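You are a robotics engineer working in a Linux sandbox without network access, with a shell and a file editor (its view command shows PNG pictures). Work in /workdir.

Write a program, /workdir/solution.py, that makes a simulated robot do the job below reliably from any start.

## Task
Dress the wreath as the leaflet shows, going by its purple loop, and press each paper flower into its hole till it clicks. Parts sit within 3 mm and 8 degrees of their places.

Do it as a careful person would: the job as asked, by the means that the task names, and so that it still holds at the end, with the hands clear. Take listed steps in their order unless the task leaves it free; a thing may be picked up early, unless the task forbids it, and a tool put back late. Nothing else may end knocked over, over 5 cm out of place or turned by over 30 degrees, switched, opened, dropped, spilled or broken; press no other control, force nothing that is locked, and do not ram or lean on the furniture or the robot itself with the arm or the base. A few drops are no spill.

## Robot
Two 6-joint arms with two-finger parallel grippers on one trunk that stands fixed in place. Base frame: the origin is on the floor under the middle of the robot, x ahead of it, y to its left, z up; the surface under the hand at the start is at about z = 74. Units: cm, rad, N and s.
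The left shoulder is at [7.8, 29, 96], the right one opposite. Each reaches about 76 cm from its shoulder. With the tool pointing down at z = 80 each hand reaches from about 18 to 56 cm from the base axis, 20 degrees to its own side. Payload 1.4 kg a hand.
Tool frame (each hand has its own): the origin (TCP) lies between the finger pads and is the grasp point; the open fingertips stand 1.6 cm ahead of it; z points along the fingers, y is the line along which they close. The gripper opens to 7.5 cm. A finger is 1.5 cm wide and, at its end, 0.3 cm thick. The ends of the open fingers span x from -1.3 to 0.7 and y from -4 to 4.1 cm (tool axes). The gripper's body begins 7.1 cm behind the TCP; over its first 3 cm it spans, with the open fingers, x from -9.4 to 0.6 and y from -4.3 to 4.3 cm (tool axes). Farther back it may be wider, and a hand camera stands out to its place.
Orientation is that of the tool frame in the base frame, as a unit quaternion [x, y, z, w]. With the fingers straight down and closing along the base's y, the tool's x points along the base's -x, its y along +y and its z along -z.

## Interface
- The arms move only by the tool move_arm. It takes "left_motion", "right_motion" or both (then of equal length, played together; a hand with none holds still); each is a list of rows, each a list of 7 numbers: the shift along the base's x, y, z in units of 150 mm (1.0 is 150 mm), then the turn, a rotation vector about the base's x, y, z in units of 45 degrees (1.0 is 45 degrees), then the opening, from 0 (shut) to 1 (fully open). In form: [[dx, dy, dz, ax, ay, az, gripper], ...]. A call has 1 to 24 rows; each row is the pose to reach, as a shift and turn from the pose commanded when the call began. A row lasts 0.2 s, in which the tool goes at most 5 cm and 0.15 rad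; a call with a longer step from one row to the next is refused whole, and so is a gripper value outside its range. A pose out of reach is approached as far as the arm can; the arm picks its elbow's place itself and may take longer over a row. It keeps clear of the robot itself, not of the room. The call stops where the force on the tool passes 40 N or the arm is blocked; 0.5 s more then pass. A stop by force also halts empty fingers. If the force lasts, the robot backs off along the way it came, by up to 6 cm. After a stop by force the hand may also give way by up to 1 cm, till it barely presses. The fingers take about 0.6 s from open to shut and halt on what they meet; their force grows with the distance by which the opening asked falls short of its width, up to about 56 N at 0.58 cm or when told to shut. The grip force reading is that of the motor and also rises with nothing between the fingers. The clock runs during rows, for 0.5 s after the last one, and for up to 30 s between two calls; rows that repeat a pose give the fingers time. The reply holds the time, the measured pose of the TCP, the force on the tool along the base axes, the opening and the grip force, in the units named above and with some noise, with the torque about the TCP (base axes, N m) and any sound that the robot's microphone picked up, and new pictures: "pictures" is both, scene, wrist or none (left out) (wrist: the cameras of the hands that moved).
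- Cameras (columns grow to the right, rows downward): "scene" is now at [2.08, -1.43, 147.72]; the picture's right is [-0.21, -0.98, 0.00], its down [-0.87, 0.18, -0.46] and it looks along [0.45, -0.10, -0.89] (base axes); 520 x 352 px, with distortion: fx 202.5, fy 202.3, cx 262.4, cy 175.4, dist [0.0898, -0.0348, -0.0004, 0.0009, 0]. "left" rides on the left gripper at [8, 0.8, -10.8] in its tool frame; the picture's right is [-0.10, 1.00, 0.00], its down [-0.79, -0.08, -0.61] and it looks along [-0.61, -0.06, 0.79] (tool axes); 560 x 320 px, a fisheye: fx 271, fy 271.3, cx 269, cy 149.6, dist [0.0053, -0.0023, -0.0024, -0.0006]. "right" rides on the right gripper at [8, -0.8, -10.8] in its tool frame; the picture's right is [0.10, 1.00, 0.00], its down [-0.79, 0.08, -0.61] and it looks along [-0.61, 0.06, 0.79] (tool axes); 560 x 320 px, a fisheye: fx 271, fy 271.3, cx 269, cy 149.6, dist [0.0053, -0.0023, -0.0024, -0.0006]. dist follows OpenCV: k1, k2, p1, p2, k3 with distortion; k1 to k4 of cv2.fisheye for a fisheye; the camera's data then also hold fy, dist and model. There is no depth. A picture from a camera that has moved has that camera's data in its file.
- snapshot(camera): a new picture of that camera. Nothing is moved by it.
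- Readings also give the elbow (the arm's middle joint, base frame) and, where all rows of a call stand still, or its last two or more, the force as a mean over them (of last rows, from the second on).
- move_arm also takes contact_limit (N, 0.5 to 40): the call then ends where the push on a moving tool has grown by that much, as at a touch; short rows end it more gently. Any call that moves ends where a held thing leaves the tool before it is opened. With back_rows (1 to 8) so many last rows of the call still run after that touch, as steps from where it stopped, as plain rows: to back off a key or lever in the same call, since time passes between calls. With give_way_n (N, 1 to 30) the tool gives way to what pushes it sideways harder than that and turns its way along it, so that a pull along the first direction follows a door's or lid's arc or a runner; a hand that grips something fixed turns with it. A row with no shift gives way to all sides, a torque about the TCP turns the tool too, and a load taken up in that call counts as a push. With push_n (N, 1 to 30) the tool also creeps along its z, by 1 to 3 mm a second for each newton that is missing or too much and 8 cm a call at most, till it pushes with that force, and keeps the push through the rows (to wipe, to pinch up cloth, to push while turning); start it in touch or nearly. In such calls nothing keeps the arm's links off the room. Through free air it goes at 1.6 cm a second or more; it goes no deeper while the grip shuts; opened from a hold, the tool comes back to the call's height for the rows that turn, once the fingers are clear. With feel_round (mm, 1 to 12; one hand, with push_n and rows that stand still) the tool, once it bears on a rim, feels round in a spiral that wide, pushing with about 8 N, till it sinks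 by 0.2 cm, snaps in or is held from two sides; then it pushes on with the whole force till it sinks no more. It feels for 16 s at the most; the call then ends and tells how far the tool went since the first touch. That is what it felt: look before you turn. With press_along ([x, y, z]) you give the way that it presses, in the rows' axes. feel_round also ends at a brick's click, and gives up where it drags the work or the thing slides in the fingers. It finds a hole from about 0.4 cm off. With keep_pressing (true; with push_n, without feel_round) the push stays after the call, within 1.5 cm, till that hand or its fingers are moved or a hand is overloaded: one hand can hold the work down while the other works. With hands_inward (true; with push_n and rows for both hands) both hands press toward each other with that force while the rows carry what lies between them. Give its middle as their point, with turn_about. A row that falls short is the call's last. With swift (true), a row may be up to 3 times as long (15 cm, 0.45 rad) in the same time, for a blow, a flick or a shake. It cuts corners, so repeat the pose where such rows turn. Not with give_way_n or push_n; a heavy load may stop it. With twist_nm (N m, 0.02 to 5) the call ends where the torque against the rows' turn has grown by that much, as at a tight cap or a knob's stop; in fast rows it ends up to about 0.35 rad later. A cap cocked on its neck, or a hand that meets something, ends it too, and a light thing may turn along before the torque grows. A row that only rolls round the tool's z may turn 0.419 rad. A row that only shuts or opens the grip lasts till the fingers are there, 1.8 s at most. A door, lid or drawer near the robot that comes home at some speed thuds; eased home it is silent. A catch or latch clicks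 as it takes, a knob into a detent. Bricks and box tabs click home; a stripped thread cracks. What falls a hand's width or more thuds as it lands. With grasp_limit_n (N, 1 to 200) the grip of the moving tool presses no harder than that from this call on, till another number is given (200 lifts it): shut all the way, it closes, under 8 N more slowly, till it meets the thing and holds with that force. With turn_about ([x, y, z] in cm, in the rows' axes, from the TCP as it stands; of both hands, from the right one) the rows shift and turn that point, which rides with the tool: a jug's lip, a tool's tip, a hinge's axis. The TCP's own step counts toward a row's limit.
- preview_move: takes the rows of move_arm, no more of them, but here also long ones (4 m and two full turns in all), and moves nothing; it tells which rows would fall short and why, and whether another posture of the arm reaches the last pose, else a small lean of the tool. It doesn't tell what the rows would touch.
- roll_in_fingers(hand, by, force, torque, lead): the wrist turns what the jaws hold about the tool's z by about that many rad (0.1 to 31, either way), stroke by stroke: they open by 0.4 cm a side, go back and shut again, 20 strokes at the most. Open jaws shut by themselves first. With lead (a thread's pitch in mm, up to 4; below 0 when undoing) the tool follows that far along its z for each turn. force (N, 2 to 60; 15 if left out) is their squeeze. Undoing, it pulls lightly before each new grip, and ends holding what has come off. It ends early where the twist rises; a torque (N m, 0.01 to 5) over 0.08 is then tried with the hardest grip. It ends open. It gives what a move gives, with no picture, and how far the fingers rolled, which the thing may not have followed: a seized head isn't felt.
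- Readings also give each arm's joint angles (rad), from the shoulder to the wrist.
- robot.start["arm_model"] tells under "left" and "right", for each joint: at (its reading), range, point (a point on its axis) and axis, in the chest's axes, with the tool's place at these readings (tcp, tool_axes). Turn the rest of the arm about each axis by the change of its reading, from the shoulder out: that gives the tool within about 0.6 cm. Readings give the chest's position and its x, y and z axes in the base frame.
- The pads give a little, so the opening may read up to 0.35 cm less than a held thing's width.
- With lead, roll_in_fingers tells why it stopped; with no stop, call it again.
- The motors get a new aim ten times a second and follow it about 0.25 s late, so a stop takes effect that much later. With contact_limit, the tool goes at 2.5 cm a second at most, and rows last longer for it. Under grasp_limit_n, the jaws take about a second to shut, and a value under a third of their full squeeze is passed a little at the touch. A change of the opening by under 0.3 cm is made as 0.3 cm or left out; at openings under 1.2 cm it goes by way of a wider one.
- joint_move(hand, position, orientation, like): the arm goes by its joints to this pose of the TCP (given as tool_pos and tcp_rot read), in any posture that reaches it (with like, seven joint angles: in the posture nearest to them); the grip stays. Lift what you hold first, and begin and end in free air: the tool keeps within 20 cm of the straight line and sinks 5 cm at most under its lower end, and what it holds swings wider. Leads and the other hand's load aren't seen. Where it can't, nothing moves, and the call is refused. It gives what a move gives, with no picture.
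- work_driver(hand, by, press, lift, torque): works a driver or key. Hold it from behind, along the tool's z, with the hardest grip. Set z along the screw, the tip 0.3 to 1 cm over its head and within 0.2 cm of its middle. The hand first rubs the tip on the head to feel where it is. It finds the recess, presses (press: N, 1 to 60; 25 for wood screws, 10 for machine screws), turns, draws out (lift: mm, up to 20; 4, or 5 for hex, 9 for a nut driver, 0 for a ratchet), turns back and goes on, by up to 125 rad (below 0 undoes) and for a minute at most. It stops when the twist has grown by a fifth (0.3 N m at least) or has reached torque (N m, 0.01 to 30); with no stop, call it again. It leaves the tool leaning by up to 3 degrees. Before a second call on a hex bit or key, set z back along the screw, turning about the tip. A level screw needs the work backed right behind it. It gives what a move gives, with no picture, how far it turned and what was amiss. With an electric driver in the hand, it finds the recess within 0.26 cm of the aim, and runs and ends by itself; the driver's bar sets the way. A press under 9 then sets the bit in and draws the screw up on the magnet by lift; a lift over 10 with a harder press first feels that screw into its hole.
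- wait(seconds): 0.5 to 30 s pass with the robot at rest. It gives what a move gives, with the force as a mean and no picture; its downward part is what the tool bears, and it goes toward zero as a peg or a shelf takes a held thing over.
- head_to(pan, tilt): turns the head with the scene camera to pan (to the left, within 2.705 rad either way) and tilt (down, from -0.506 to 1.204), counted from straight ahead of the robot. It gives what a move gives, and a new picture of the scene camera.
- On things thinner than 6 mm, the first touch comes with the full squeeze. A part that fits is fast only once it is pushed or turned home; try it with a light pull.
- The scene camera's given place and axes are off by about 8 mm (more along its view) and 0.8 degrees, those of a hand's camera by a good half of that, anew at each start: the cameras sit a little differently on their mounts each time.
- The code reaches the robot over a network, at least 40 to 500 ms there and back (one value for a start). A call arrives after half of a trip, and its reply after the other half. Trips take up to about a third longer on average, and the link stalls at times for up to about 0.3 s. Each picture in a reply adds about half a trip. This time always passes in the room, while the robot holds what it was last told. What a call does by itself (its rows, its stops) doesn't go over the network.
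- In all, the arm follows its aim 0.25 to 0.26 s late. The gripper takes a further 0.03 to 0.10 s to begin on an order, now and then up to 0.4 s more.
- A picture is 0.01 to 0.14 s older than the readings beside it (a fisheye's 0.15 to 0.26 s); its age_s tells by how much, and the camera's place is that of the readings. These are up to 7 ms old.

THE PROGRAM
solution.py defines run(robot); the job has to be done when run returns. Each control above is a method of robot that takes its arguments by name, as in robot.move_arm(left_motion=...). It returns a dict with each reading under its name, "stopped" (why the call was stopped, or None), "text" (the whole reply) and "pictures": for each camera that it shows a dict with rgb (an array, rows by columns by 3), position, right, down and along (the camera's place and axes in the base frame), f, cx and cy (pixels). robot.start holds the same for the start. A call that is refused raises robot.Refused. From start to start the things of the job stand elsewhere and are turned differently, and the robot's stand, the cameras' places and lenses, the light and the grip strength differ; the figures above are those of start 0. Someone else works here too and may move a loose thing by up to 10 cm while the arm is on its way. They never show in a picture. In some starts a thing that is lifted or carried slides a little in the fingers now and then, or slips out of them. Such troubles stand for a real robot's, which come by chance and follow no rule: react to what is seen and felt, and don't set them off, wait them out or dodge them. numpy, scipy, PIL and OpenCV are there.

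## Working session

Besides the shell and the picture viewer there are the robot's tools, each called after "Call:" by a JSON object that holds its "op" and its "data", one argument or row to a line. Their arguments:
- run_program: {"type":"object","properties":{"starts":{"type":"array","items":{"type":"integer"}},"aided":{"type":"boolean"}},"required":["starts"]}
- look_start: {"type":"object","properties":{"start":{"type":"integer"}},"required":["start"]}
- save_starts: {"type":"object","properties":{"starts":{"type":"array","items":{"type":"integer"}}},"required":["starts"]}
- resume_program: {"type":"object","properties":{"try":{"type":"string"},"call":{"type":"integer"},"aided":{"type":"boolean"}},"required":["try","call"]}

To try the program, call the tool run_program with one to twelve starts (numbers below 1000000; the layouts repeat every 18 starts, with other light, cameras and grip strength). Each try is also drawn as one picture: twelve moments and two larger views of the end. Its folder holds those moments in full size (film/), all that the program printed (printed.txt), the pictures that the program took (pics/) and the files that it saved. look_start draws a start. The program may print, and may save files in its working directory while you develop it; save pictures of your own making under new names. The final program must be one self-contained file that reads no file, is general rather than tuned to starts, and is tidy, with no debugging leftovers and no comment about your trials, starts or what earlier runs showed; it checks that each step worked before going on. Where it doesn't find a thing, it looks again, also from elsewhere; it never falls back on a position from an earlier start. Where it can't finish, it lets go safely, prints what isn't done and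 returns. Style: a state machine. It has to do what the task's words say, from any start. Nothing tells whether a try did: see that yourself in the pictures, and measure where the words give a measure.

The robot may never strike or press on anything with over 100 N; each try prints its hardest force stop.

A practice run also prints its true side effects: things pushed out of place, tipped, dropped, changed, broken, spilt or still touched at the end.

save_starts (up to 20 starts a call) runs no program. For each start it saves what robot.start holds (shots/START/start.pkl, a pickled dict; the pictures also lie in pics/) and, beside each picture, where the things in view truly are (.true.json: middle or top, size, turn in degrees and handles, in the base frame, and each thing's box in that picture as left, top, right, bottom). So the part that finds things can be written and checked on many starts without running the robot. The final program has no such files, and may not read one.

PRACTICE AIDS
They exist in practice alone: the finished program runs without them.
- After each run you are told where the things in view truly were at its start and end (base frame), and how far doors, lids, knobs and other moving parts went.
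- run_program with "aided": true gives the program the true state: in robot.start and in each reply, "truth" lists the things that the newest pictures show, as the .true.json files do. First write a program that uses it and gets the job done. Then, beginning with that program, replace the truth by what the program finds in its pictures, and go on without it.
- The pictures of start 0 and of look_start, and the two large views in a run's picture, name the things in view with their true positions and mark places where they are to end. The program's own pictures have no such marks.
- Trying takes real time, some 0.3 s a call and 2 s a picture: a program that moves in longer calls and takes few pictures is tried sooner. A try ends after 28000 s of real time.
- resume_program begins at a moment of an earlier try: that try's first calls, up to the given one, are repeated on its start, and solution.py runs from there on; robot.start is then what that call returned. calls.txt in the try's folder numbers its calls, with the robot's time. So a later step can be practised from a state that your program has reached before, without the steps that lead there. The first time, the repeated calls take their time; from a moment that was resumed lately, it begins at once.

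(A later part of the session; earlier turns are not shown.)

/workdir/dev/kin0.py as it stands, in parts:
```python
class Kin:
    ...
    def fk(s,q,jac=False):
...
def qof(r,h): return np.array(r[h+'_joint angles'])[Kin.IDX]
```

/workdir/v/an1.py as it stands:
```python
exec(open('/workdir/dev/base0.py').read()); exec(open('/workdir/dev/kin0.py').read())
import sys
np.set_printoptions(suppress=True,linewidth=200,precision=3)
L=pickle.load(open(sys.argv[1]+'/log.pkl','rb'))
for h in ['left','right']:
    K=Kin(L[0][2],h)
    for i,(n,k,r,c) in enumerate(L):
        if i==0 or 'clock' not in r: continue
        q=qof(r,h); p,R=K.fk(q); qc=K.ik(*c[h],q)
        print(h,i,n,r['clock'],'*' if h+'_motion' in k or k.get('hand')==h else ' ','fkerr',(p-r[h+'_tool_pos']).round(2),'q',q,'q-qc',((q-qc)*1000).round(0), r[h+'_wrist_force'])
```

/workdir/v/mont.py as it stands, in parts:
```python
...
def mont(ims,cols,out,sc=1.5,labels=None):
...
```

```bash
cd /workdir; sed 's/\["[a-z]* joints allow[^"]*"\]//' runs/005_start3/printed.txt | cut -c1-420 | sed -n '1,20p;40,62p'; ls -l --time-style=full-iso runs/005_start3/ runs/005_start5 | grep -E 'log|film.png|solution'; python3 v/an1.py runs/005_start3 | grep '\*' | awk '{$4="";print}' | sed 's/fkerr \[[^]]*\]//' | sed -n '1,42p'
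```

```text
1 left t 2.5 cmd [43.5  7.1 95. ] err [-1.08  1.57  0.17] rot [-0.9 -1.5  3.2] F [-11.3, 6.1, -4.8] open 7.51 0.0  ['left hand out of reach, approached as far as the arm can: row 9 (row 9: joint 4 at its end (1 is at the shoulder); short by 2.3 cm and 0.035 rad)', "left joints allow a turn about the tool's z of: [2.094, -2.094]"]
2 left t 5.5 cmd [46.91  5.02 88.  ] err [-1.59  1.99  0.35] rot [-0.  -0.1  2.9] F [-10.9, 5.9, -2.1] open 7.51 0.0  
3 left t 8.6 cmd [44.92 13.26 86.  ] err [-1.94  1.78 -0.79] rot [0.7 1.4 3. ] F [4.8, -3.4, -1.2] open 7.51 0.1  
4 left t 12.0 cmd [38.67  3.02 86.  ] err [-2.01  1.93 -0.69] rot [-0.3  0.9  1.4] F [-2.3, 2.2, -2.8] open 7.51 0.1  
5 left t 16.3 cmd [38.67  3.02 86.  ] err [-1.53  2.09 -0.61] rot [0.4 0.3 2.9] F [-3.0, 0.6, -2.0] open 7.51 0.0  
6 left t 19.7 cmd [43.5  7.1 88. ] err [-1.8   1.54  0.42] rot [-1.5 -0.1  2.5] F [-8.5, 4.9, -1.9] open 7.51 0.0  
7 left t 22.3 cmd [43.5  7.1 88. ] err [-1.49  1.58  0.57] rot [-1.4 -0.7 -0.3] F [-10.6, 5.3, -1.2] open 7.51 0.1  
8 left t 26.5 cmd [43.5  7.1 88. ] err [-1.65  1.51 -0.92] rot [0.4 1.8 1.3] F [8.7, -5.2, 0.8] open 7.51 0.0  
9 left t 29.6 cmd [43.5  7.1 88. ] err [-1.05  1.82  0.52] rot [-1.1 -1.   4.1] F [1.3, 0.6, 0.6] open 7.51 0.1  
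10 left t 34.2 cmd [43.5  7.1 88. ] err [-1.33  2.08 -1.06] rot [0.8 1.6 3.3] F [7.8, -4.8, 0.5] open 7.51 0.0  
11 left t 35.8 cmd [43.5  7.1 88. ] err [-1.59  1.85 -0.97] rot [ 1.5  1.2 59.5] F [6.8, -5.7, -0.8] open 7.51 0.1  ['left hand out of reach, approached as far as the arm can: row 4 (row 4: joint 6 at its end (1 is at the shoulder); short by 0.2 cm and 0.087 rad)', "left joints allow a turn about the tool's z of: [0.0, -4.189]"]
12 left t 36.8 cmd [43.5  7.1 88. ] err [-1.55  1.74 -0.98] rot [2.300e+00 1.000e-01 1.387e+02] F [7.7, -5.2, -1.2] open 7.51 0.1  ['left hand out of reach, approached as far as the arm can: row 1 (row 1: joint 6 at its end (1 is at the shoulder); short by 0.1 cm and 0.122 rad)', "left joints allow a turn about the tool's z of: [0.0, -4.189]"]
13 left t 37.8 cmd [48.62  3.97 86.  ] err [-6.71  4.85  0.97] rot [  34.9    0.3 -118.8] F [7.8, -4.7, 0.6] open 7.51 0.0  ['left hand out of reach, approached as far as the arm can: row 1 (row 1: joint 6 at its end (1 is at the shoulder); short by 0.4 cm and 0.122 rad)', "left joints allow a turn about the tool's z of: [0.0, -4.189]"]
14 left t 41.1 cmd [50.33  2.93 84.  ] err [-6.53  4.72  2.27] rot [  33.6   12.7 -119.2] F [-6.9, 5.9, -0.4] open 7.51 0.0  
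15 left t 43.0 cmd [50.33  2.93 84.  ] err [-6.95  4.57  0.77] rot [ 31.7  -6.3 -94.6] F [8.5, -6.1, -1.1] open 7.51 0.0  ['left hand out of reach, approached as far as the arm can: row 4 (row 4: joint 6 at its end (1 is at the shoulder); short by 0.1 cm and 0.07 rad)', "left joints allow a turn about the tool's z of: [0.0, -4.189]"]
16 left t 47.8 cmd [43.5  7.1 84. ] err [-6.77  4.63  0.96] rot [ -2.7  26.3 -98.5] F [6.3, -4.1, -0.7] open 7.51 0.1  
17 left t 50.5 cmd [43.5  7.1 84. ] err [-6.78  4.51  1.04] rot [ 17.6  16.1 -95.7] F [7.3, -4.0, -0.9] open 7.51 0.1  
18 left t 52.2 cmd [43.5  7.1 84. ] err [-6.88  4.69  1.12] rot [ 22.   -0.4 -65. ] F [6.7, -4.9, -1.3] open 7.51 0.0  ['left hand out of reach, approached as far as the arm can: row 5 (row 5: joint 6 at its end (1 is at the shoulder); short by 0.1 cm and 0.087 rad)', "left joints allow a turn about the tool's z of: [0.0, -4.189]"]
19 left t 54.0 cmd [43.5  7.1 95. ] err [-6.52  4.57 -3.93] rot [ -2.2  20.3 -98.6] F [-7.5, 6.1, -2.2] open 7.51 0.1  ['left hand out of reach, approached as far as the arm can: row 5 (row 5: joint 4 at its end (1 is at the shoulder); short by 1.3 cm and 0.122 rad)', "left joints allow a turn about the tool's z of: [0.349, -0.175]"]
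20 left t 57.1 cmd [43.5  7.1 88. ] err [-6.96  4.61 -5.28] rot [ 17.6   9.9 -98. ] F [4.9, -3.2, -2.3] open 7.51 0.0  
40 left t 84.7 cmd [41.84  7.05 88.4 ] err [-6.29  4.13 -4.69] rot [ 16.9  10.9 -98. ] F [4.2, -3.7, -0.2] open 7.51 0.0  
41 left t 86.0 cmd [41.84  7.05 88.4 ] err [-6.3   4.14 -4.69] rot [ 16.9  10.9 -98. ] F [4.1, -3.1, -0.5] open 7.51 0.0  
42 left t 89.4 cmd [25. 35. 95.] err [-6.22  4.36 -4.54] rot [-13.3  15.5 -96.5] F [6.0, -0.8, 0.6] open 7.51 0.0  
43 right t 92.6 cmd [43.5  7.1 95. ] err [ -3.54 -12.79   0.38] rot [  1.3  -0.7 -12.8] F [-8.7, -6.8, -4.1] open 7.51 0.1  ['right hand out of reach, approached as far as the arm can: row 12 (row 12: joint 4 at its end (1 is at the shoulder); short by 2.0 cm and 0.035 rad)', "right joints allow a turn about the tool's z of: [1.92, -2.094]"]
44 right t 95.6 cmd [46.34  9.91 88.  ] err [ -4.15 -13.8    0.79] rot [ -0.1   0.9 -13.1] F [-9.4, -8.1, -2.1] open 7.51 0.1  
45 right t 98.7 cmd [37.86  9.96 86.  ] err [ -4.03 -13.63  -0.53] rot [  1.3   3.6 -12.4] F [4.9, 3.8, 0.9] open 7.51 0.1  
46 right t 102.2 cmd [46.3   1.43 86.  ] err [ -3.69 -13.28   0.43] rot [  0.8   2.5 -13.4] F [-7.7, -3.1, -1.3] open 7.51 0.1  
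47 right t 106.4 cmd [46.3   1.43 86.  ] err [ -4.16 -12.84  -0.88] rot [  3.2   3.  -11.7] F [7.1, 3.9, -0.5] open 7.51 0.1  
48 right t 109.8 cmd [43.5  7.1 88. ] err [ -3.61 -13.54   0.65] rot [ -0.1  -1.4 -12.9] F [-7.0, -5.2, -1.1] open 7.51 0.0  
49 right t 112.5 cmd [43.5  7.1 88. ] err [ -3.54 -13.37   0.62] rot [  0.2  -0.9 -15.7] F [-8.4, -6.7, -2.0] open 7.51 0.0  
50 right t 116.6 cmd [43.5  7.1 88. ] err [ -3.63 -13.47  -0.79] rot [ -1.8   1.1 -14.4] F [8.9, 6.1, 0.2] open 7.51 0.1  
51 right t 119.8 cmd [43.5  7.1 88. ] err [ -3.61 -12.91   0.37] rot [  0.   -0.6 -11.4] F [0.0, -0.3, 1.0] open 7.51 0.1  
52 right t 124.3 cmd [43.5  7.1 88. ] err [ -3.98 -13.1   -0.77] rot [ -1.3   1.1 -12.2] F [7.3, 6.1, -0.5] open 7.51 0.1  
53 right t 126.0 cmd [43.5  7.1 88. ] err [ -3.82 -13.45  -0.81] rot [-0.5  1.6 48.3] F [6.9, 3.7, -0.4] open 7.51 0.1  ['right hand out of reach, approached as far as the arm can: row 4 (row 4: joint 6 at its end (1 is at the shoulder); short by 0.2 cm and 0.175 rad)', "right joints allow a turn about the tool's z of: [0.0, -4.189]"]
54 right t 126.9 cmd [43.5  7.1 88. ] err [ -3.77 -13.47  -0.81] rot [  0.7   1.9 127.7] F [7.0, 5.0, -1.5] open 7.51 0.1  ['right hand out of reach, approached as far as the arm can: row 1 (row 1: joint 6 at its end (1 is at the shoulder); short by 0.1 cm and 0.122 rad)', "right joints allow a turn about the tool's z of: [0.0, -4.189]"]
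55 right t 128.0 cmd [47.77 11.32 86.  ] err [ -8.09 -17.73   1.15] rot [  12.    34.7 -129.1] F [6.6, 4.1, 0.1] open 7.51 0.1  ['right hand out of reach, approached as far as the arm can: row 1 (row 1: joint 6 at its end (1 is at the shoulder); short by 0.4 cm and 0.122 rad)', "right joints allow a turn about the tool's z of: [0.0, -4.189]"]
56 right t 131.3 cmd [49.19 12.73 84.  ] err [ -7.8  -17.58   2.57] rot [  -0.9   37.8 -129.3] F [-8.4, -3.9, -1.1] open 7.51 0.0  
57 right t 133.0 cmd [49.19 12.73 84.  ] err [ -7.97 -18.04   0.97] rot [  17.2   29.3 -104. ] F [7.2, 4.4, 0.2] open 7.51 0.0  ['right hand out of reach, approached as far as the arm can: row 4 (row 4: joint 6 at its end (1 is at the shoulder); short by 0.2 cm and 0.07 rad)', "right joints allow a turn about the tool's z of: [0.0, -4.189]"]
58 right t 137.8 cmd [43.5  7.1 84. ] err [ -7.85 -17.53   1.27] rot [ -24.7    5.8 -108.7] F [6.4, 4.5, -0.9] open 7.51 0.0  
59 right t 140.7 cmd [43.5  7.1 84. ] err [ -7.6  -17.84   1.09] rot [  -9.3   21.3 -105.8] F [6.0, 3.9, -1.8] open 7.51 0.0  
60 right t 142.5 cmd [43.5  7.1 84. ] err [ -7.92 -17.94   1.31] rot [  7.3  19.9 -76.7] F [6.3, 3.1, -0.7] open 7.51 0.0  ['right hand out of reach, approached as far as the arm can: row 5 (row 5: joint 6 at its end (1 is at the shoulder); short by 0.2 cm and 0.07 rad)', "right joints allow a turn about the tool's z of: [0.0, -4.189]"]
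61 right t 144.3 cmd [43.5  7.1 95. ] err [ -7.42 -17.74  -3.82] rot [ -20.5    1.4 -110.9] F [-8.0, -5.2, -1.5] open 7.51 0.2  ['right hand out of reach, approached as far as the arm can: row 5 (row 5: joint 4 at its end (1 is at the shoulder); short by 1.2 cm and 0.122 rad)', "right joints allow a turn about the tool's z of: [0.349, -0.175]"]
62 right t 147.4 cmd [43.5  7.1 88. ] err [ -7.9  -18.08  -4.87] rot [  -4.    20.4 -110. ] F [6.6, 3.8, -1.1] open 7.51 0.0  
-rw-r--r-- 1 agent agent  1461949 1970-01-01 00:00:00.000000000 +0000 film.png
-rw-r--r-- 1 agent agent 25748004 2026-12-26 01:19:08.523236806 +0000 log.pkl
-rw-r--r-- 1 agent agent     5278 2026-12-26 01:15:02.649035728 +0000 solution.py
-rw-r--r-- 1 agent agent  1430284 1970-01-01 00:00:00.000000000 +0000 film.png
-rw-r--r-- 1 agent agent 25752811 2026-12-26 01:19:00.135237182 +0000 log.pkl
-rw-r--r-- 1 agent agent     5278 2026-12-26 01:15:01.213904877 +0000 solution.py
left 1 move_arm  *  q [0.527 0.812 0.794 1.504 1.571 0.033] q-qc [ -21. -180. 313. -164. 0. 34.] [-11.3, 6.1, -4.8]
left 2 move_arm  *  q [0.527 1.047 0.639 1.454 1.571 0.03 ] q-qc [ -21. -314. 600. -287. 0. 31.] [-10.9, 5.9, -2.1]
left 3 move_arm  *  q [ 0.384 0.522 1.667 0.721 1.543 -0.108] q-qc [-22. -56. 121. -37. 9. 30.] [4.8, -3.4, -1.2]
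left 4 move_arm  *  q [0.681 0.506 1.684 0.754 1.721 0.665] q-qc [-10. -85. 162. -67. -10. 16.] [-2.3, 2.2, -2.8]
left 5 move_arm  *  q [ 0.675 0.506 1.684 0.714 1.487 -0.335] q-qc [-15. -76. 145. -63. 13. 36.] [-3.0, 0.6, -2.0]
left 6 move_arm  *  q [ 0.616 0.688 1.278 1.161 1.552 -0.935] q-qc [ -14. -124. 194. -85. -19. 31.] [-8.5, 4.9, -1.9]
left 7 move_arm  *  q [ 0.531 0.778 1.115 1.225 1.557 -0.021] q-qc [ -17. -149. 238. -112. -14. -20.] [-10.6, 5.3, -1.2]
left 8 move_arm  *  q [0.449 0.747 1.237 1.187 1.564 0.97 ] q-qc [-17. -66. 154. -59. -7. 6.] [8.7, -5.2, 0.8]
left 9 move_arm  *  q [ 0.55 0.78 1.114 1.222 1.564 -0.276] q-qc [ -29. -132. 209. -103. -7. 42.] [1.3, 0.6, 0.6]
left 10 move_arm  *  q [ 0.625 0.632 1.431 1.108 1.562 -1.613] q-qc [-23. -47. 119. -42. -9. 33.] [7.8, -4.8, 0.5]
left 11 move_arm  *  q [ 0.621 0.562 1.538 1.072 1.562 -2.03 ] q-qc [ 73. 36. -20. 15. -9. 1112.] [6.8, -5.7, -0.8]
left 12 move_arm  *  q [ 0.623 0.562 1.539 1.07 1.562 -2.042] q-qc [ 175. -117. 227. -80. -9. 2596.] [7.7, -5.2, -1.2]
left 13 move_arm  *  q [ 0.625 0.562 1.541 1.068 1.564 -2.046] q-qc [ 77. -82. 46. 589. -6. -2045.] [7.8, -4.7, 0.6]
left 14 move_arm  *  q [ 0.632 0.684 1.374 1.07 1.564 -1.621] q-qc [ 44. -92. 29. 523. -238. -2040.] [-6.9, 5.9, -0.4]
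left 15 move_arm  *  q [ 0.628 0.668 1.457 1.051 1.564 -2.039] q-qc [ 120. -108. 113. 504. 225. -1618.] [8.5, -6.1, -1.1]
left 16 move_arm  *  q [ 0.55 0.667 1.475 1.126 1.438 -0.674] q-qc [ -29. 8. -19. 308. -439. -1725.] [6.3, -4.1, -0.7]
left 17 move_arm  *  q [ 0.648 0.593 1.588 1.152 1.538 -1.56 ] q-qc [ 100. 5. -38. 573. -33. -1559.] [7.3, -4.0, -0.9]
left 18 move_arm  *  q [ 0.672 0.508 1.719 1.105 1.623 -2.033] q-qc [ 155. -151. 225. 287. 359. -980.] [6.7, -4.9, -1.3]
left 19 move_arm  *  q [ 0.67 0.644 1.297 1.513 1.599 -1.613] q-qc [ 122. -498. 1122. -312. 28. -1612.] [-7.5, 6.1, -2.2]
left 20 move_arm  *  q [ 0.677 0.541 1.772 0.934 1.6 -1.581] q-qc [ 129. -76. 371. 73. 29. -1580.] [4.9, -3.2, -2.3]
left 21 move_arm  *  q [ 0.686 0.536 1.777 0.935 1.604 -1.574] q-qc [ 128. -71. 366. 64. 23. -1583.] [6.2, -3.9, -1.7]
left 22 move_arm  *  q [ 0.702 0.531 1.782 0.937 1.609 -1.553] q-qc [ 134. -66. 361. 56. 18. -1572.] [6.3, -4.2, -2.0]
left 23 move_arm  *  q [ 0.712 0.524 1.789 0.946 1.616 -1.543] q-qc [ 134. -63. 358. 55. 15. -1572.] [5.7, -3.7, -2.0]
left 24 move_arm  *  q [ 0.714 0.511 1.796 0.949 1.616 -1.539] q-qc [ 131. -71. 360. 53. 10. -1573.] [6.6, -4.6, -0.9]
left 25 move_arm  *  q [ 0.728 0.511 1.798 0.955 1.621 -1.518] q-qc [ 140. -66. 357. 54. 10. -1557.] [6.0, -3.8, -1.2]
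left 26 move_arm  *  q [ 0.731 0.511 1.798 0.963 1.621 -1.515] q-qc [ 138. -61. 352. 57. 5. -1559.] [5.3, -3.9, -0.8]
left 27 move_arm  *  q [ 0.738 0.506 1.805 0.965 1.623 -1.51 ] q-qc [ 140. -61. 354. 54. 2. -1559.] [6.3, -3.8, -0.8]
left 28 move_arm  *  q [ 0.737 0.506 1.805 0.965 1.623 -1.51 ] q-qc [ 149. -71. 364. 64. 12. -1549.] [-0.1, -0.5, -2.2]
left 29 move_arm  *  q [ 0.728 0.506 1.805 0.963 1.623 -1.52 ] q-qc [ 150. -81. 374. 72. 22. -1549.] [0.4, -2.4, -2.1]
left 30 move_arm  *  q [ 0.716 0.506 1.805 0.962 1.623 -1.531] q-qc [ 148. -91. 384. 81. 32. -1550.] [-1.7, -0.2, -2.1]
left 31 move_arm  *  q [ 0.709 0.508 1.798 0.956 1.623 -1.543] q-qc [ 146. -94. 382. 80. 37. -1557.] [-2.0, 0.0, -1.4]
left 32 move_arm  *  q [ 0.7 0.508 1.798 0.951 1.623 -1.548] q-qc [ 142. -99. 387. 80. 42. -1557.] [-2.8, 0.8, -1.4]
left 33 move_arm  *  q [ 0.696 0.508 1.798 0.949 1.623 -1.559] q-qc [ 143. -104. 392. 83. 47. -1563.] [-3.2, 2.0, -0.8]
left 34 move_arm  *  q [ 0.689 0.508 1.792 0.942 1.623 -1.564] q-qc [ 141. -109. 391. 81. 52. -1563.] [-4.4, 2.6, -0.7]
left 35 move_arm  *  q [ 0.682 0.508 1.789 0.934 1.621 -1.576] q-qc [ 139. -114. 393. 78. 55. -1570.] [-3.9, 1.1, 0.4]
left 36 move_arm  *  q [ 0.675 0.508 1.789 0.922 1.621 -1.581] q-qc [ 137. -119. 398. 71. 60. -1570.] [-3.6, 0.5, -0.5]
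left 37 move_arm  *  q [ 0.672 0.508 1.784 0.923 1.621 -1.585] q-qc [ 139. -124. 398. 77. 65. -1569.] [-7.1, 2.7, 0.3]
left 38 move_arm  *  q [ 0.665 0.51 1.782 0.916 1.62 -1.595] q-qc [ 137. -127. 401. 75. 69. -1574.] [-6.0, 3.4, 0.7]
left 39 move_arm  *  q [ 0.717 0.506 1.787 0.948 1.621 -1.541] q-qc [ 139. -81. 356. 57. 20. -1570.] [5.1, -2.6, 0.1]
left 40 move_arm  *  q [ 0.717 0.506 1.787 0.948 1.621 -1.541] q-qc [ 139. -81. 356. 57. 20. -1570.] [4.2, -3.7, -0.2]
left 41 move_arm  *  q [ 0.717 0.506 1.787 0.948 1.621 -1.541] q-qc [ 139. -81. 356. 57. 20. -1570.] [4.1, -3.1, -0.5]
left 42 move_arm  *  q [-0.243 -0.222 2.372 1.285 1.686 -1.925] q-qc [ -32. -105. 317. 82. 115. -1714.] [6.0, -0.8, 0.6]
```

```bash
cd /workdir; cat > dev/vis0.py <<'E'
def project(pic,P,Rc=None,c=None):
    Rc=np.array([pic['right'],pic['down'],pic['along']]).T if Rc is None else Rc
    c=np.array(pic['position']) if c is None else c
    v=(np.asarray(P,float)-c)@Rc
    k=pic['dist']
    if pic['model']=='fisheye':
        r=np.hypot(v[...,0],v[...,1]); th=np.arctan2(r,v[...,2]); t2=th*th
        s=th*(1+t2*(k[0]+t2*(k[1]+t2*(k[2]+t2*k[3]))))/np.maximum(r,1e-9)
        x,y=v[...,0]*s,v[...,1]*s
    else:
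        a,b=v[...,0]/v[...,2],v[...,1]/v[...,2]; r2=a*a+b*b
        s=1+r2*(k[0]+r2*(k[1]+r2*k[4]))
        x=a*s+2*k[2]*a*b+k[3]*(r2+2*a*a); y=b*s+k[2]*(r2+2*b*b)+2*k[3]*a*b
    return np.stack([pic['f']*x+pic['cx'],pic['fy']*y+pic['cy']],-1)
def rays(pic,uv):
    uv=np.asarray(uv,float); x=(uv[...,0]-pic['cx'])/pic['f']; y=(uv[...,1]-pic['cy'])/pic['fy']; k=pic['dist']
    if pic['model']=='fisheye':
        d=np.hypot(x,y); th=d.copy()
        for _ in range(6):
            t2=th*th; th=d/(1+t2*(k[0]+t2*(k[1]+t2*(k[2]+t2*k[3]))))
        s=np.sin(th)/np.maximum(d,1e-9)
        return np.stack([x*s,y*s,np.cos(th)],-1)
    a,b=x.copy(),y.copy()
    for _ in range(10):
        r2=a*a+b*b; s=1+r2*(k[0]+r2*(k[1]+r2*k[4]))
        a,b=(x-2*k[2]*a*b-k[3]*(r2+2*a*a))/s,(y-k[2]*(r2+2*b*b)-2*k[3]*a*b)/s
    v=np.stack([a,b,np.ones_like(a)],-1); return v/np.linalg.norm(v,axis=-1,keepdims=True)
def camof(pic): return np.array([pic['right'],pic['down'],pic['along']]).T,np.array(pic['position'])
def eyelets(pic):
    im=pic['rgb'].astype(np.float32)
    im=cv2.resize(im,None,fx=3,fy=3,interpolation=cv2.INTER_CUBIC)
    R,G,B=cv2.split(im)
    g=(G-R)/(G+R+10)
    green=((g>0.05)&(G>B*1.15)).astype(np.uint8)
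    n,lab,st,cen=cv2.connectedComponentsWithStats(1-green,connectivity=4)
    out=[]
    for i in range(1,n):
        if not 60<st[i,4]<6000: continue
        x,y,w,h=st[i,:4]
        if x==0 or y==0 or x+w>=im.shape[1] or y+h>=im.shape[0]: continue
        m=(lab[y:y+h,x:x+w]==i); yy,xx=np.nonzero(m); C=np.cov(xx,yy)
        if st[i,4]/(4*np.pi*np.sqrt(np.linalg.det(C)))<0.95: continue
        out.append([(cen[i,0]-1)/3,(cen[i,1]-1)/3,4*np.sqrt(np.linalg.eigvalsh(C)[1])/3])
    return np.array(out).reshape(-1,3)
E
cat > v/an2.py <<'E'
for f in ['base0','kin0','vis0']: exec(open(f'/workdir/dev/{f}.py').read())
import sys; sys.path.insert(0,'/workdir/v'); from mont import mont
from scipy.optimize import least_squares
np.set_printoptions(suppress=True,linewidth=200,precision=3)
L=pickle.load(open(sys.argv[1]+'/log.pkl','rb'))
W=[t for t in L[0][2]['truth'] if 'leafy' in t['name']][0]
ims=[]
for i,(n,k,r,c) in enumerate(L):
    for h,pic in r.get('pictures',{}).items():
        if h=='scene': continue
        e=eyelets(pic); Rc,cc=camof(pic)
        d=rays(pic,e[:,:2])@Rc.T; P=cc+d*((76.4-cc[2])/d[:,2:3])
        rel=P[:,:2]-W['centre'][:2]
        im=pic['rgb'][...,::-1].copy()
        for u,v,s in e: cv2.circle(im,(int(u),int(v)),int(s),(0,0,255),1)
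        ims.append(im)
        if i in(0,1,2,3,43): print(i,h,'r',np.hypot(*rel.T).round(1),'ang',np.degrees(np.arctan2(rel[:,1],rel[:,0])).round(0),'size',(e[:,2]/pic['f']*np.linalg.norm(P-cc,axis=1)).round(2))
mont(ims[:24],4,'/workdir/v/a.png',.8)
E
python3 v/an2.py runs/005_start3
```

```text
0 right r [10.2 10.6 11.2 10.1  8.3 12.1 10.1 15.1 12.8 10.2 10.3 13.1 10.6 12.7 11.2 12. ] ang [-161.  172.  146. -135.  169.  123. -109.  109.  101.  -83.  -58.   60.  -32.   40.   -6.   18.] size [1.53 1.47 1.42 1.4  0.87 1.3  1.55 1.41 1.46 1.62 1.6  1.56 1.55 1.54 1.52 1.5 ]
0 left r [11.4 11.5 11.6 11.3 11.5 11.5 11.3 11.  10.7] ang [ 158. -179. -156.  136. -132. -109.  -86.  -63.  -38.] size [1.33 1.23 1.15 1.42 1.13 1.09 1.25 1.39 1.53]
1 left r [12.4  9.8 11.7  9.  10.8  8.5  9.8  8.5  9. ] ang [-139.   72. -118.   45.  -95.   16.  -71.  -15.  -44.] size [1.35 1.44 1.31 1.43 1.4  1.44 1.25 1.41 1.47]
2 left r [ 9.8 11.8 11.6  9.5 11.6  9.5 11.2  9.8 10.2] ang [  65. -134.   49.   39. -112.   12.  -89.  -15.  -41.] size [1.39 1.29 0.56 1.4  1.21 1.36 1.19 1.41 1.43]
3 left r [11.5 10.6 11.6 10.3 11.7 12.2 10.2 11.7 10.2 11.7 10.5] ang [-178.   89. -155.   64. -132.   48.   38. -109.   12.  -86.  -14.] size [1.24 1.41 1.28 1.36 1.26 0.57 1.41 1.23 1.36 1.13 1.43]
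43 right r [12.4 12.9 11.7 13.2 10.7 13.1  9.6 12.6  8.6 11.8  7.7 10.6  7.6] ang [-141. -162. -121.  179.  -99.  159.  -76.  139.  -50.  119.  -20.   97.   13.] size [1.36 1.35 1.39 1.37 1.43 1.34 1.43 1.35 1.39 1.4  1.34 1.31 1.42]<string>:33: RuntimeWarning: divide by zero encountered in divide
<string>:33: RuntimeWarning: invalid value encountered in divide
```

View /workdir/v/a.png

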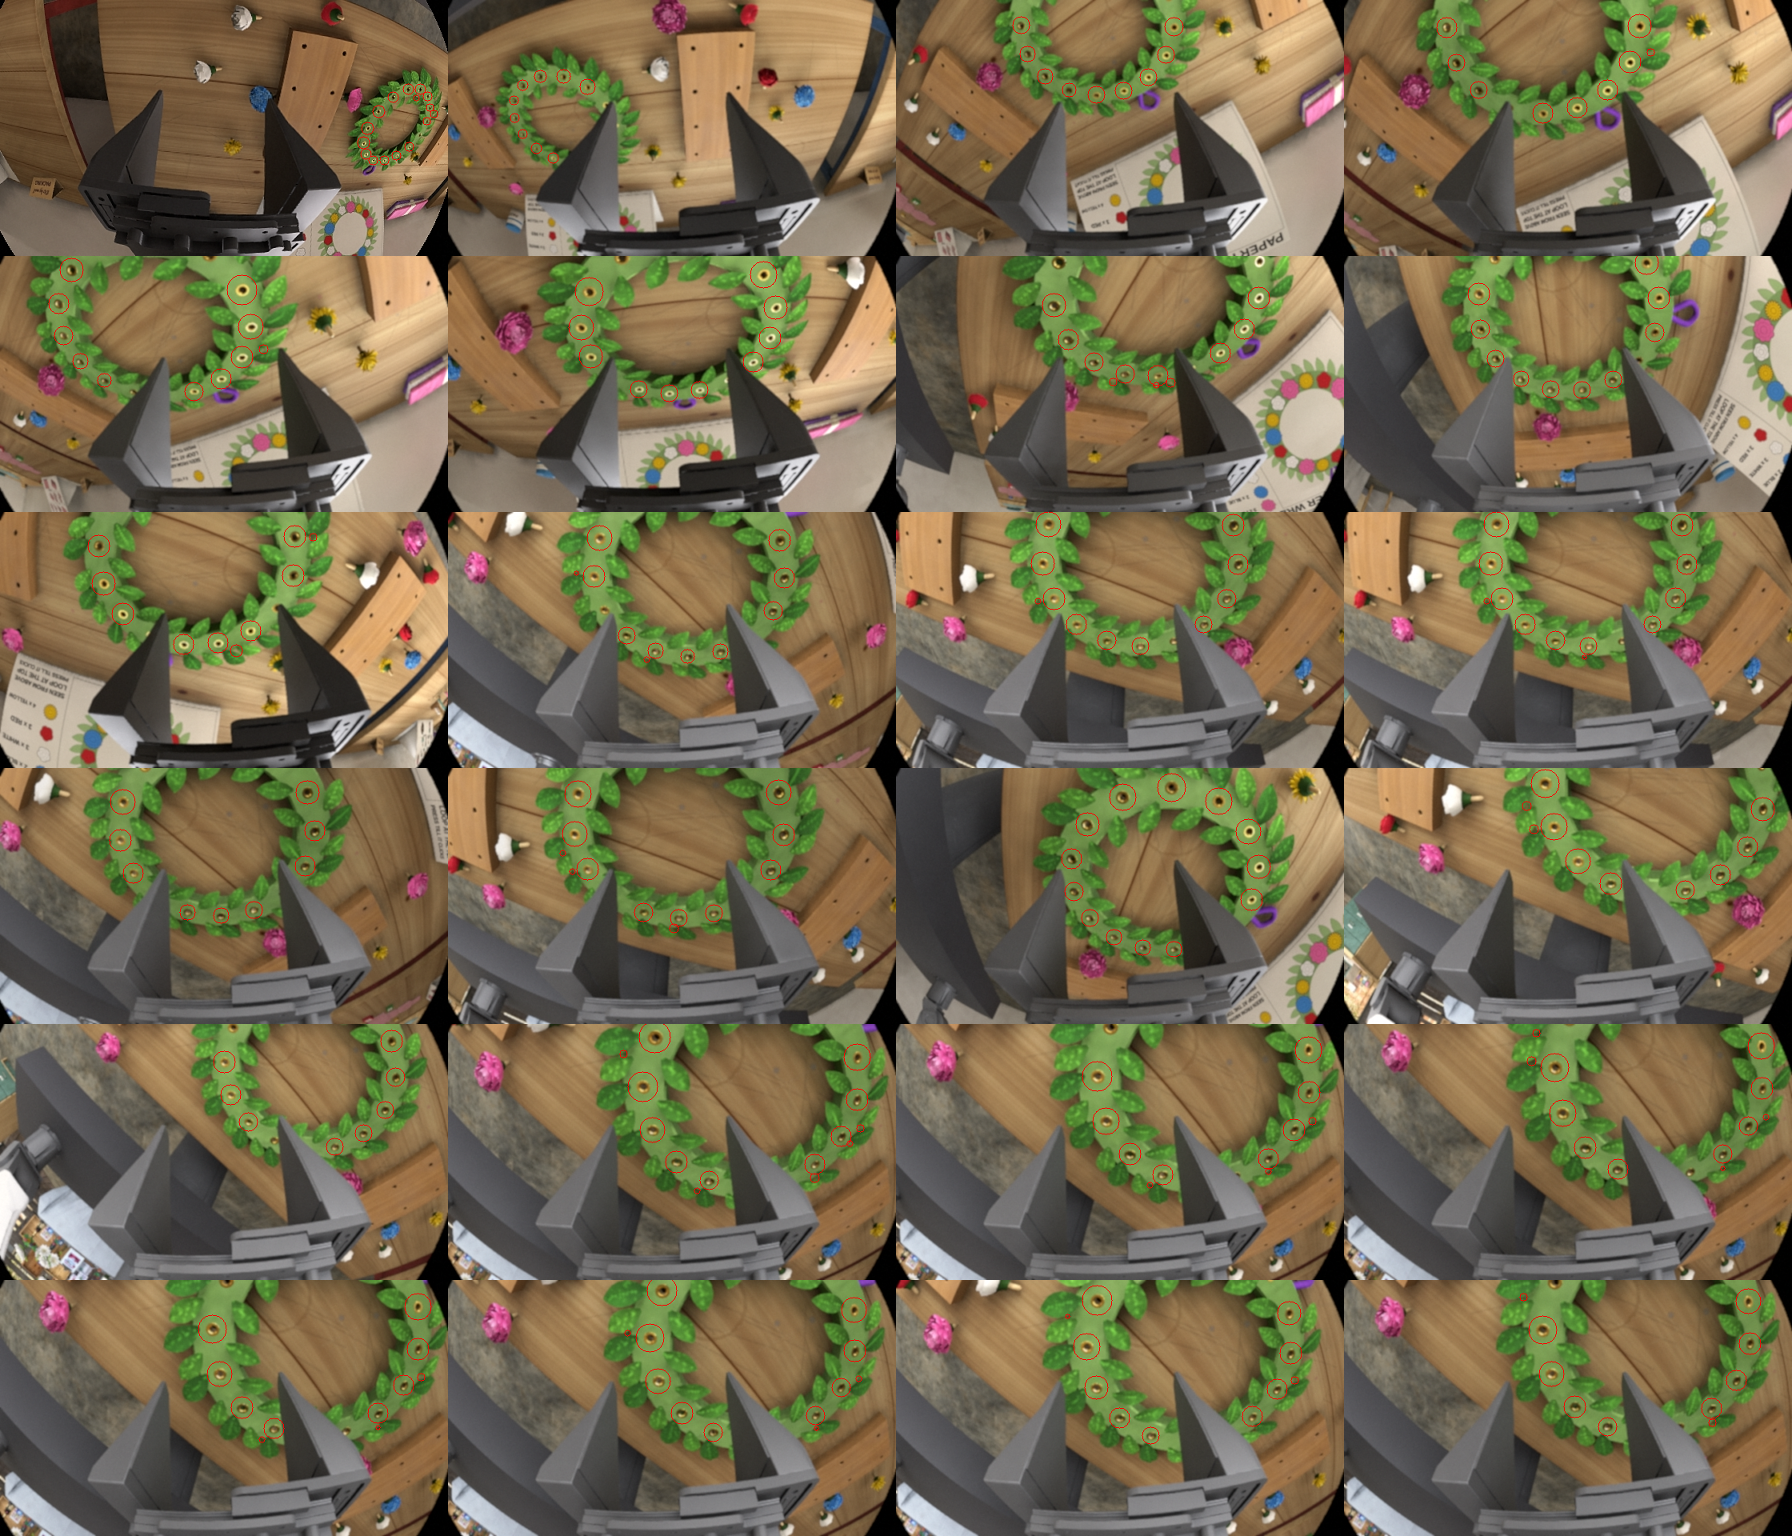

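```bash
cd /workdir; cat > v/an3.py <<'E'
for f in ['base0','kin0','vis0']: exec(open(f'/workdir/dev/{f}.py').read())
import sys; sys.path.insert(0,'/workdir/v'); from mont import mont
from scipy.optimize import least_squares
import warnings; warnings.simplefilter('ignore')
np.set_printoptions(suppress=True,linewidth=200,precision=3)
L=pickle.load(open(sys.argv[1]+'/log.pkl','rb'))
W=[t for t in L[0][2]['truth'] if 'leafy' in t['name']][0]
RR=11.0
ang=np.radians(W['yaw']+90+12+24*np.arange(15))
H=np.c_[W['centre'][0]+RR*np.cos(ang),W['centre'][1]+RR*np.sin(ang),np.full(15,76.4)]
def assoc(pic):
    e=eyelets(pic); Rc,cc=camof(pic)
    d=rays(pic,e[:,:2])@Rc.T; P=cc+d*((76.4-cc[2])/d[:,2:3])
    sz=e[:,2]/pic['f']*np.linalg.norm(P-cc,axis=1); k=(sz>1.05)&(sz<1.7); e=e[k];P=P[k]
    if len(e)<5: return None
    f=least_squares(lambda x:np.hypot(*(P[:,:2]-x[:2]).T)-x[2],[*W['centre'][:2],11],loss='soft_l1',f_scale=.3)
    k=np.abs(f.fun)<.7; e=e[k];P=P[k]
    a=np.arctan2(P[:,1]-f.x[1],P[:,0]-f.x[0]); ph=np.angle(np.exp(15j*(a-ang[0])).sum())/15
    idx=np.round((a-ang[0]-ph)/np.radians(24)).astype(int)%15
    return e[:,:2],idx
D=[]
for i,(n,k,r,c) in enumerate(L):
    for h,pic in r.get('pictures',{}).items():
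        a=assoc(pic) if h!='scene' else None
        if a is None: continue
        uv,idx=a; Rc,cc=camof(pic)
        f=least_squares(lambda x:(project(pic,H[idx],Rot.from_rotvec(x[3:]).as_matrix()@Rc,cc+x[:3])-uv).ravel(),np.zeros(6))
        print(i,h,len(idx),'rms',f.fun.std().round(2),'dp',f.x[:3].round(2),'drot',np.degrees(f.x[3:]).round(1))
        D.append(dict(i=i,h=h,pic={k:v for k,v in pic.items() if k!='rgb'},uv=uv,idx=idx,q=qof(r,h),p=np.array(r[h+'_tool_pos']),R=Rot.from_quat(r[h+'_tcp_rot']).as_matrix(),rms=f.fun.std(),tq=(r[h+'_wrist_force'],r[h+'_wrist_torque'])))
pickle.dump((D,W,{k:v for k,v in L[0][2].items() if k!='pictures'}),open(sys.argv[1]+'/obs.pkl','wb'))
E
python3 v/an3.py runs/005_start3;  python3 v/an3.py runs/005_start5 | tail -12
```

```text
0 right 14 rms 0.07 dp [ 0.22 -0.54  1.94] drot [-2.3  0.1  0.9]
0 left 9 rms 0.14 dp [ 0.55 -0.02  0.7 ] drot [ 1.1 -0.1 -0.5]
1 left 9 rms 0.08 dp [ 1.11 -0.51  0.52] drot [ 1.1 -1.8  0.1]
2 left 8 rms 0.11 dp [ 1.   -0.22  0.73] drot [ 1.8 -0.1 -0.5]
3 left 10 rms 0.18 dp [ 0.77 -0.13  0.64] drot [ 1.9  0.3 -0.5]
4 left 10 rms 0.12 dp [ 0.93 -0.07  0.22] drot [ 2.  -0.5 -0.5]
5 left 8 rms 0.08 dp [0.72 0.08 0.63] drot [ 2.  -0.2 -0.5]
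6 left 10 rms 0.12 dp [0.83 0.03 0.87] drot [ 1.6 -0.  -0.7]
8 left 8 rms 0.07 dp [ 0.99 -0.43  0.25] drot [ 1.9 -0.2 -1. ]
10 left 9 rms 0.14 dp [1.13 0.39 0.71] drot [ 2.2  0.4 -0.5]
12 left 10 rms 0.1 dp [1.25 0.32 0.55] drot [ 2.5  0.6 -0.7]
13 left 10 rms 0.12 dp [1.27 0.42 0.53] drot [ 2.4  0.6 -0.5]
14 left 9 rms 0.11 dp [1.17 0.34 0.8 ] drot [ 2.1  0.2 -0.6]
15 left 9 rms 0.13 dp [1.14 0.43 0.54] drot [ 2.4  0.5 -0.1]
16 left 13 rms 0.1 dp [ 0.81 -0.01  0.83] drot [ 1.7 -0.1 -1. ]
18 left 8 rms 0.12 dp [1.16 0.75 0.6 ] drot [2.2 0.5 0.4]
19 left 8 rms 0.1 dp [ 1.47 -0.08  1.02] drot [ 1.  -0.7 -1.9]
20 left 9 rms 0.09 dp [1.1  0.49 0.7 ] drot [ 2.   0.3 -0.6]
23 left 8 rms 0.06 dp [1.19 0.44 0.72] drot [ 1.9  0.2 -0.7]
27 left 8 rms 0.09 dp [1.28 0.37 0.81] drot [ 2.   0.1 -0.7]
30 left 8 rms 0.09 dp [1.02 0.28 0.78] drot [ 2.   0.2 -1. ]
34 left 9 rms 0.09 dp [1.03 0.25 0.86] drot [ 2.2  0.3 -0.9]
38 left 9 rms 0.1 dp [0.97 0.33 0.82] drot [ 2.1  0.3 -0.8]
41 left 8 rms 0.09 dp [1.12 0.44 0.75] drot [ 1.9  0.  -0.7]
43 right 13 rms 0.08 dp [ 0.7  -0.09  1.41] drot [-1.4 -3.1  0.5]
44 right 13 rms 0.11 dp [ 0.62 -0.07  1.52] drot [-2.4 -1.7  0.8]
45 right 12 rms 0.1 dp [ 0.37 -0.31  1.17] drot [-2.5 -2.   0.2]
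46 right 12 rms 0.08 dp [ 0.65 -0.48  1.74] drot [-2.6 -1.6  0.4]
47 right 12 rms 0.07 dp [0.2  0.02 1.17] drot [-2.7 -1.1  0.5]
48 right 9 rms 0.08 dp [0.36 0.34 1.01] drot [-2.7 -1.7  0.6]
50 right 7 rms 0.05 dp [ 1.07 -0.11  2.01] drot [-2.5 -2.   0.8]
52 right 6 rms 0.03 dp [0.4  0.75 0.93] drot [-2.7 -1.   1.1]
56 right 6 rms 0.04 dp [0.46 0.85 1.  ] drot [-2.8 -1.2  0.8]
58 right 10 rms 0.05 dp [0.38 0.19 1.09] drot [-2.4 -1.5  0.8]
62 right 5 rms 0.03 dp [0.35 0.68 0.77] drot [-2.8 -1.4  1.2]
65 right 5 rms 0.05 dp [0.63 0.47 1.1 ] drot [-2.3 -0.9  0.9]
69 right 5 rms 0.06 dp [0.52 0.56 0.89] drot [-2.4 -1.5  1. ]
72 right 5 rms 0.05 dp [0.24 0.67 0.77] drot [-2.8 -1.8  1.2]
76 right 5 rms 0.02 dp [0.38 0.6  1.01] drot [-2.7 -1.1  1.2]
80 right 5 rms 0.04 dp [0.2  0.72 0.8 ] drot [-3.1 -1.6  1.2]
83 right 5 rms 0.06 dp [0.53 0.52 0.93] drot [-2.4 -1.3  1. ]
57 right 8 rms 0.1 dp [-0.8   1.08  1.09] drot [ 1.1 -5.8 -2.2]
58 right 7 rms 0.05 dp [-1.01  1.14  1.19] drot [ 0.2 -5.1 -0.1]
59 right 12 rms 0.09 dp [-0.67  0.76  0.25] drot [ 1.6 -6.  -2.3]
61 right 8 rms 0.07 dp [-0.69  1.13  1.33] drot [-0.2 -5.9 -1.3]
62 right 9 rms 0.06 dp [-0.03  1.28  0.89] drot [ 1.  -7.7 -3.2]
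63 right 8 rms 0.09 dp [-0.72  0.97  0.94] drot [ 0.2 -5.9 -2.1]
66 right 8 rms 0.05 dp [-0.52  0.87  1.02] drot [ 0.6 -5.9 -2.3]
70 right 8 rms 0.06 dp [-0.56  0.94  1.04] drot [ 0.8 -6.  -2.3]
73 right 8 rms 0.04 dp [-0.78  1.    0.99] drot [ 0.5 -6.  -2.1]
77 right 7 rms 0.07 dp [-0.75  0.97  0.97] drot [ 0.3 -5.9 -2.1]
81 right 8 rms 0.09 dp [-0.76  0.92  0.94] drot [ 0.2 -5.9 -2.1]
84 right 8 rms 0.09 dp [-0.62  0.89  1.01] drot [ 0.8 -5.9 -2.3]
```

```bash
cd /workdir; cat > v/an4.py <<'E'
for f in ['base0','kin0','vis0']: exec(open(f'/workdir/dev/{f}.py').read())
import sys
from scipy.optimize import least_squares
np.set_printoptions(suppress=True,linewidth=200,precision=2)
def tau(K,q):
    p,R,J=K.fk(q,True)
    # joint points
    Rr=np.eye(3); t=np.zeros(3); P=[];AX=[]
    for i in range(6):
        P.append(Rr@K.pt[i]+t); AX.append(Rr@K.ax[i])
        r=Rot.from_rotvec(K.ax[i]*(q[i]-K.at[i])).as_matrix(); t=t+Rr@(K.pt[i]-r@K.pt[i]); Rr=Rr@r
    ms=[(1,1.4,(P[1]+P[2])/2),(2,1.0,(P[2]+P[3])/2),(3,.45,(P[3]+P[4])/2),(4,.4,P[5]),(5,.6,p+R@[-3.5,0,-9])]
    return np.array([sum(np.cross((c-P[j])/100,[0,0,-9.81*m])@AX[j] for l,m,c in ms if l>=j) for j in range(6)])
for run in sys.argv[1:]:
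  D,W,st=pickle.load(open(run+'/obs.pkl','rb'))
  for h in['left','right']:
    K=Kin(st,h); d=[o for o in D if o['h']==h and o['rms']<.3 and o['i']>0]
    for o in d:
        o['tau']=tau(K,o['q']); Rc,c=camof(o['pic']); o['Rm']=o['R'].T@Rc; o['cm']=o['R'].T@(c-o['p'])
    for mode in range(3):
        def res(x,per=False):
            RR=x[0]; ang=np.radians(W['yaw']+90+12+24*np.arange(15))+x[3]
            H=np.c_[W['centre'][0]+x[1]+RR*np.cos(ang),W['centre'][1]+x[2]+RR*np.sin(ang),np.full(15,76.4)]
            out=[]
            for o in d:
                dq=x[4:10]+(x[16:22]*o['tau'] if mode>0 else 0)+(x[22:28]*np.tanh(o['tau']/.05) if mode>1 else 0)
                p0,R0=K.fk(o['q']); p,R=K.fk(o['q']+dq); p=p+o['p']-p0; R=R@R0.T@o['R']
                c=p+R@(o['cm']+x[10:13]); Rc=R@Rot.from_rotvec(x[13:16]).as_matrix()@o['Rm']
                out.append((project(o['pic'],H[o['idx']],Rc,c)-o['uv']).ravel())
            if per: return np.array([np.sqrt((e**2).mean()) for e in out])
            return np.r_[np.concatenate(out),x[1:3]/.05,x[3]/.005,x[4:10]/.05,x[10:13]/.4,x[13:16]/.01,x[16:22]/.03,x[22:28]/.01]
        x=np.zeros(28);x[0]=11
        f=least_squares(res,x,x_scale='jac'); x=f.x
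        print(run,h,mode,'R',x[0].round(3),'w',x[1:4],'off',np.degrees(x[4:10]),'cam',x[10:13],np.degrees(x[13:16]),'k',np.degrees(x[16:22]),'b',np.degrees(x[22:28]))
        print('    ',res(x,True).round(1))
E
python3 v/an4.py runs/005_start3 runs/005_start5
```

```text
runs/005_start3 left 0 R 10.999 w [-0.56  0.3   0.02] off [-0.2   0.33  1.43 -1.82  2.54 -0.  ] cam [ 0.56 -0.32 -0.8 ] [ 0.89 -1.61 -0.22] k [0. 0. 0. 0. 0. 0.] b [0. 0. 0. 0. 0. 0.]
     [3.7 2.  1.8 2.6 1.2 1.4 3.2 1.1 0.6 0.5 1.3 0.8 2.1 2.6 4.5 1.6 1.5 1.9 1.1 0.8 0.6 1.4]
runs/005_start3 left 1 R 11.014 w [-0.2   0.09  0.01] off [-0.31  5.21  0.24 -1.14  2.28  0.02] cam [ 0.5  -0.51 -1.67] [ 0.11 -1.64  0.08] k [  0.    -0.25  -0.25  -0.18 -11.26   2.47] b [0. 0. 0. 0. 0. 0.]
     [3.7 1.8 1.6 1.7 1.6 1.5 2.5 1.3 0.6 0.5 1.  0.7 1.3 2.4 3.6 1.1 1.2 1.7 1.1 1.1 1.  1.1]
runs/005_start3 left 2 R 11.05 w [-0.17  0.06  0.02] off [-0.26  5.67 -0.28 -1.05  2.33  0.46] cam [ 0.6  -0.52 -1.87] [-0.   -1.85  0.11] k [ 0.   -0.28 -0.19 -0.34 -5.51  1.01] b [ 0.    0.23 -0.01 -0.06 -0.52  2.07]
     [3.6 1.7 1.4 1.9 1.8 1.8 2.3 1.3 0.7 0.5 0.9 0.7 1.2 2.5 3.3 1.  1.3 1.8 1.  1.  0.9 1.1]
runs/005_start3 right 0 R 11.162 w [-0.17 -0.12 -0.02] off [-0.12  0.14  1.82 -3.02  2.51 -0.06] cam [ 0.9  -0.1  -2.02] [ 0.01 -1.02  0.19] k [0. 0. 0. 0. 0. 0.] b [0. 0. 0. 0. 0. 0.]
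     [3.3 1.9 1.6 1.4 1.4 1.4 2.1 1.5 1.3 1.5 1.1 0.9 0.7 0.7 0.7 1.1 0.6]
runs/005_start3 right 1 R 11.122 w [-0.09 -0.06 -0.01] off [ 0.    2.92  0.91 -3.29  2.99 -0.17] cam [ 0.79 -0.24 -3.06] [-0.44 -0.94  0.22] k [ 0.   -0.09  0.01 -0.95 -7.99  0.44] b [0. 0. 0. 0. 0. 0.]
     [3.1 1.8 1.5 1.  1.5 1.3 1.6 1.5 1.1 1.  1.  1.  0.8 0.6 0.6 1.  0.7]
runs/005_start3 right 2 R 11.261 w [-0.08 -0.04 -0.01] off [ 0.06  2.94 -7.97 -1.49  2.91 -0.17] cam [ 0.77 -0.49 -2.85] [-0.49 -0.93  0.26] k [ 0.   -0.14  1.77  1.26 -0.62  0.48] b [ 0.    0.12 -0.32 -1.24 -0.53  1.04]
     [2.2 1.1 1.2 0.8 1.4 1.4 1.8 1.9 0.9 1.  1.7 1.  0.8 0.6 0.5 1.1 0.7]
runs/005_start5 left 0 R 10.971 w [-0.26  0.19  0.01] off [-0.56  0.67  0.9  -1.84  1.68  3.52] cam [ 0.85  0.03 -1.58] [-0.32 -1.02 -0.09] k [0. 0. 0. 0. 0. 0.] b [0. 0. 0. 0. 0. 0.]
     [2.8 2.  1.2 1.5 1.3 1.4 2.9 1.2 0.3 0.4 0.9 1.  1.9 2.6 4.9 1.3 1.2 1.  1.3 0.9 0.9 1.1]
runs/005_start5 left 1 R 10.964 w [-0.13  0.09  0.01] off [-0.55  1.49  2.06 -1.25  1.7   3.11] cam [ 0.85 -0.05 -1.52] [-0.48 -1.16 -0.12] k [ 0.   -0.02 -0.49  1.12 -5.65  3.5 ] b [0. 0. 0. 0. 0. 0.]
     [3.  1.7 1.3 0.9 1.8 1.5 2.9 1.4 0.3 0.4 0.7 0.9 2.2 2.5 3.8 0.9 1.1 0.9 1.2 0.9 0.9 1.1]
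runs/005_start5 left 2 R 10.968 w [-0.13  0.09  0.01] off [-0.45  1.76  3.39 -1.54  1.77  3.47] cam [ 0.93 -0.03 -1.7 ] [-0.57 -1.28 -0.14] k [ 0.   -0.04 -0.77  0.38 -3.87  1.18] b [ 0.    0.07  0.14  0.22 -0.18  2.38]
     [3.1 1.7 1.1 1.1 1.8 1.6 2.7 1.4 0.3 0.3 0.7 0.7 2.2 2.9 3.1 0.9 1.1 1.1 1.2 1.  1.1 1. ]
runs/005_start5 right 0 R 10.875 w [0.24 0.14 0.01] off [ 1.41  0.79  0.57 -5.82  1.81  2.35] cam [ 0.37 -1.18 -1.84] [-1.15 -0.82  0.59] k [0. 0. 0. 0. 0. 0.] b [0. 0. 0. 0. 0. 0.]
     [2.1 3.8 1.6 1.2 1.4 0.9 1.9 0.6 0.4 0.4 0.4 3.4 1.8 2.1 5.2 0.7 1.  0.9 0.9 0.7 0.7 0.7]
runs/005_start5 right 1 R 10.715 w [ 0.03 -0.01  0.01] off [ 1.05 -5.1   6.71 -6.25  1.17  2.3 ] cam [ 0.35 -0.71 -1.02] [-0.02 -1.2   0.34] k [-0.    0.48 -1.05  2.57 -1.75  3.  ] b [0. 0. 0. 0. 0. 0.]
     [2.3 2.8 1.3 1.3 1.8 1.2 1.7 0.7 0.3 0.2 0.7 3.  1.1 2.4 3.8 0.4 1.2 0.7 1.1 0.6 0.5 0.8]
runs/005_start5 right 2 R 10.726 w [ 0.04 -0.01  0.01] off [ 0.97 -4.29  6.61 -6.37  1.12  2.03] cam [ 0.42 -0.73 -1.28] [-0.12 -1.36  0.32] k [-0.    0.45 -1.1   2.09 -0.15  1.16] b [ 0.   -0.17  0.26  0.04 -0.21  2.42]
     [2.2 2.7 1.2 1.4 1.8 1.3 1.6 0.6 0.3 0.2 0.8 2.8 1.2 2.4 3.4 0.5 1.2 0.7 1.  0.6 0.5 0.8]
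```

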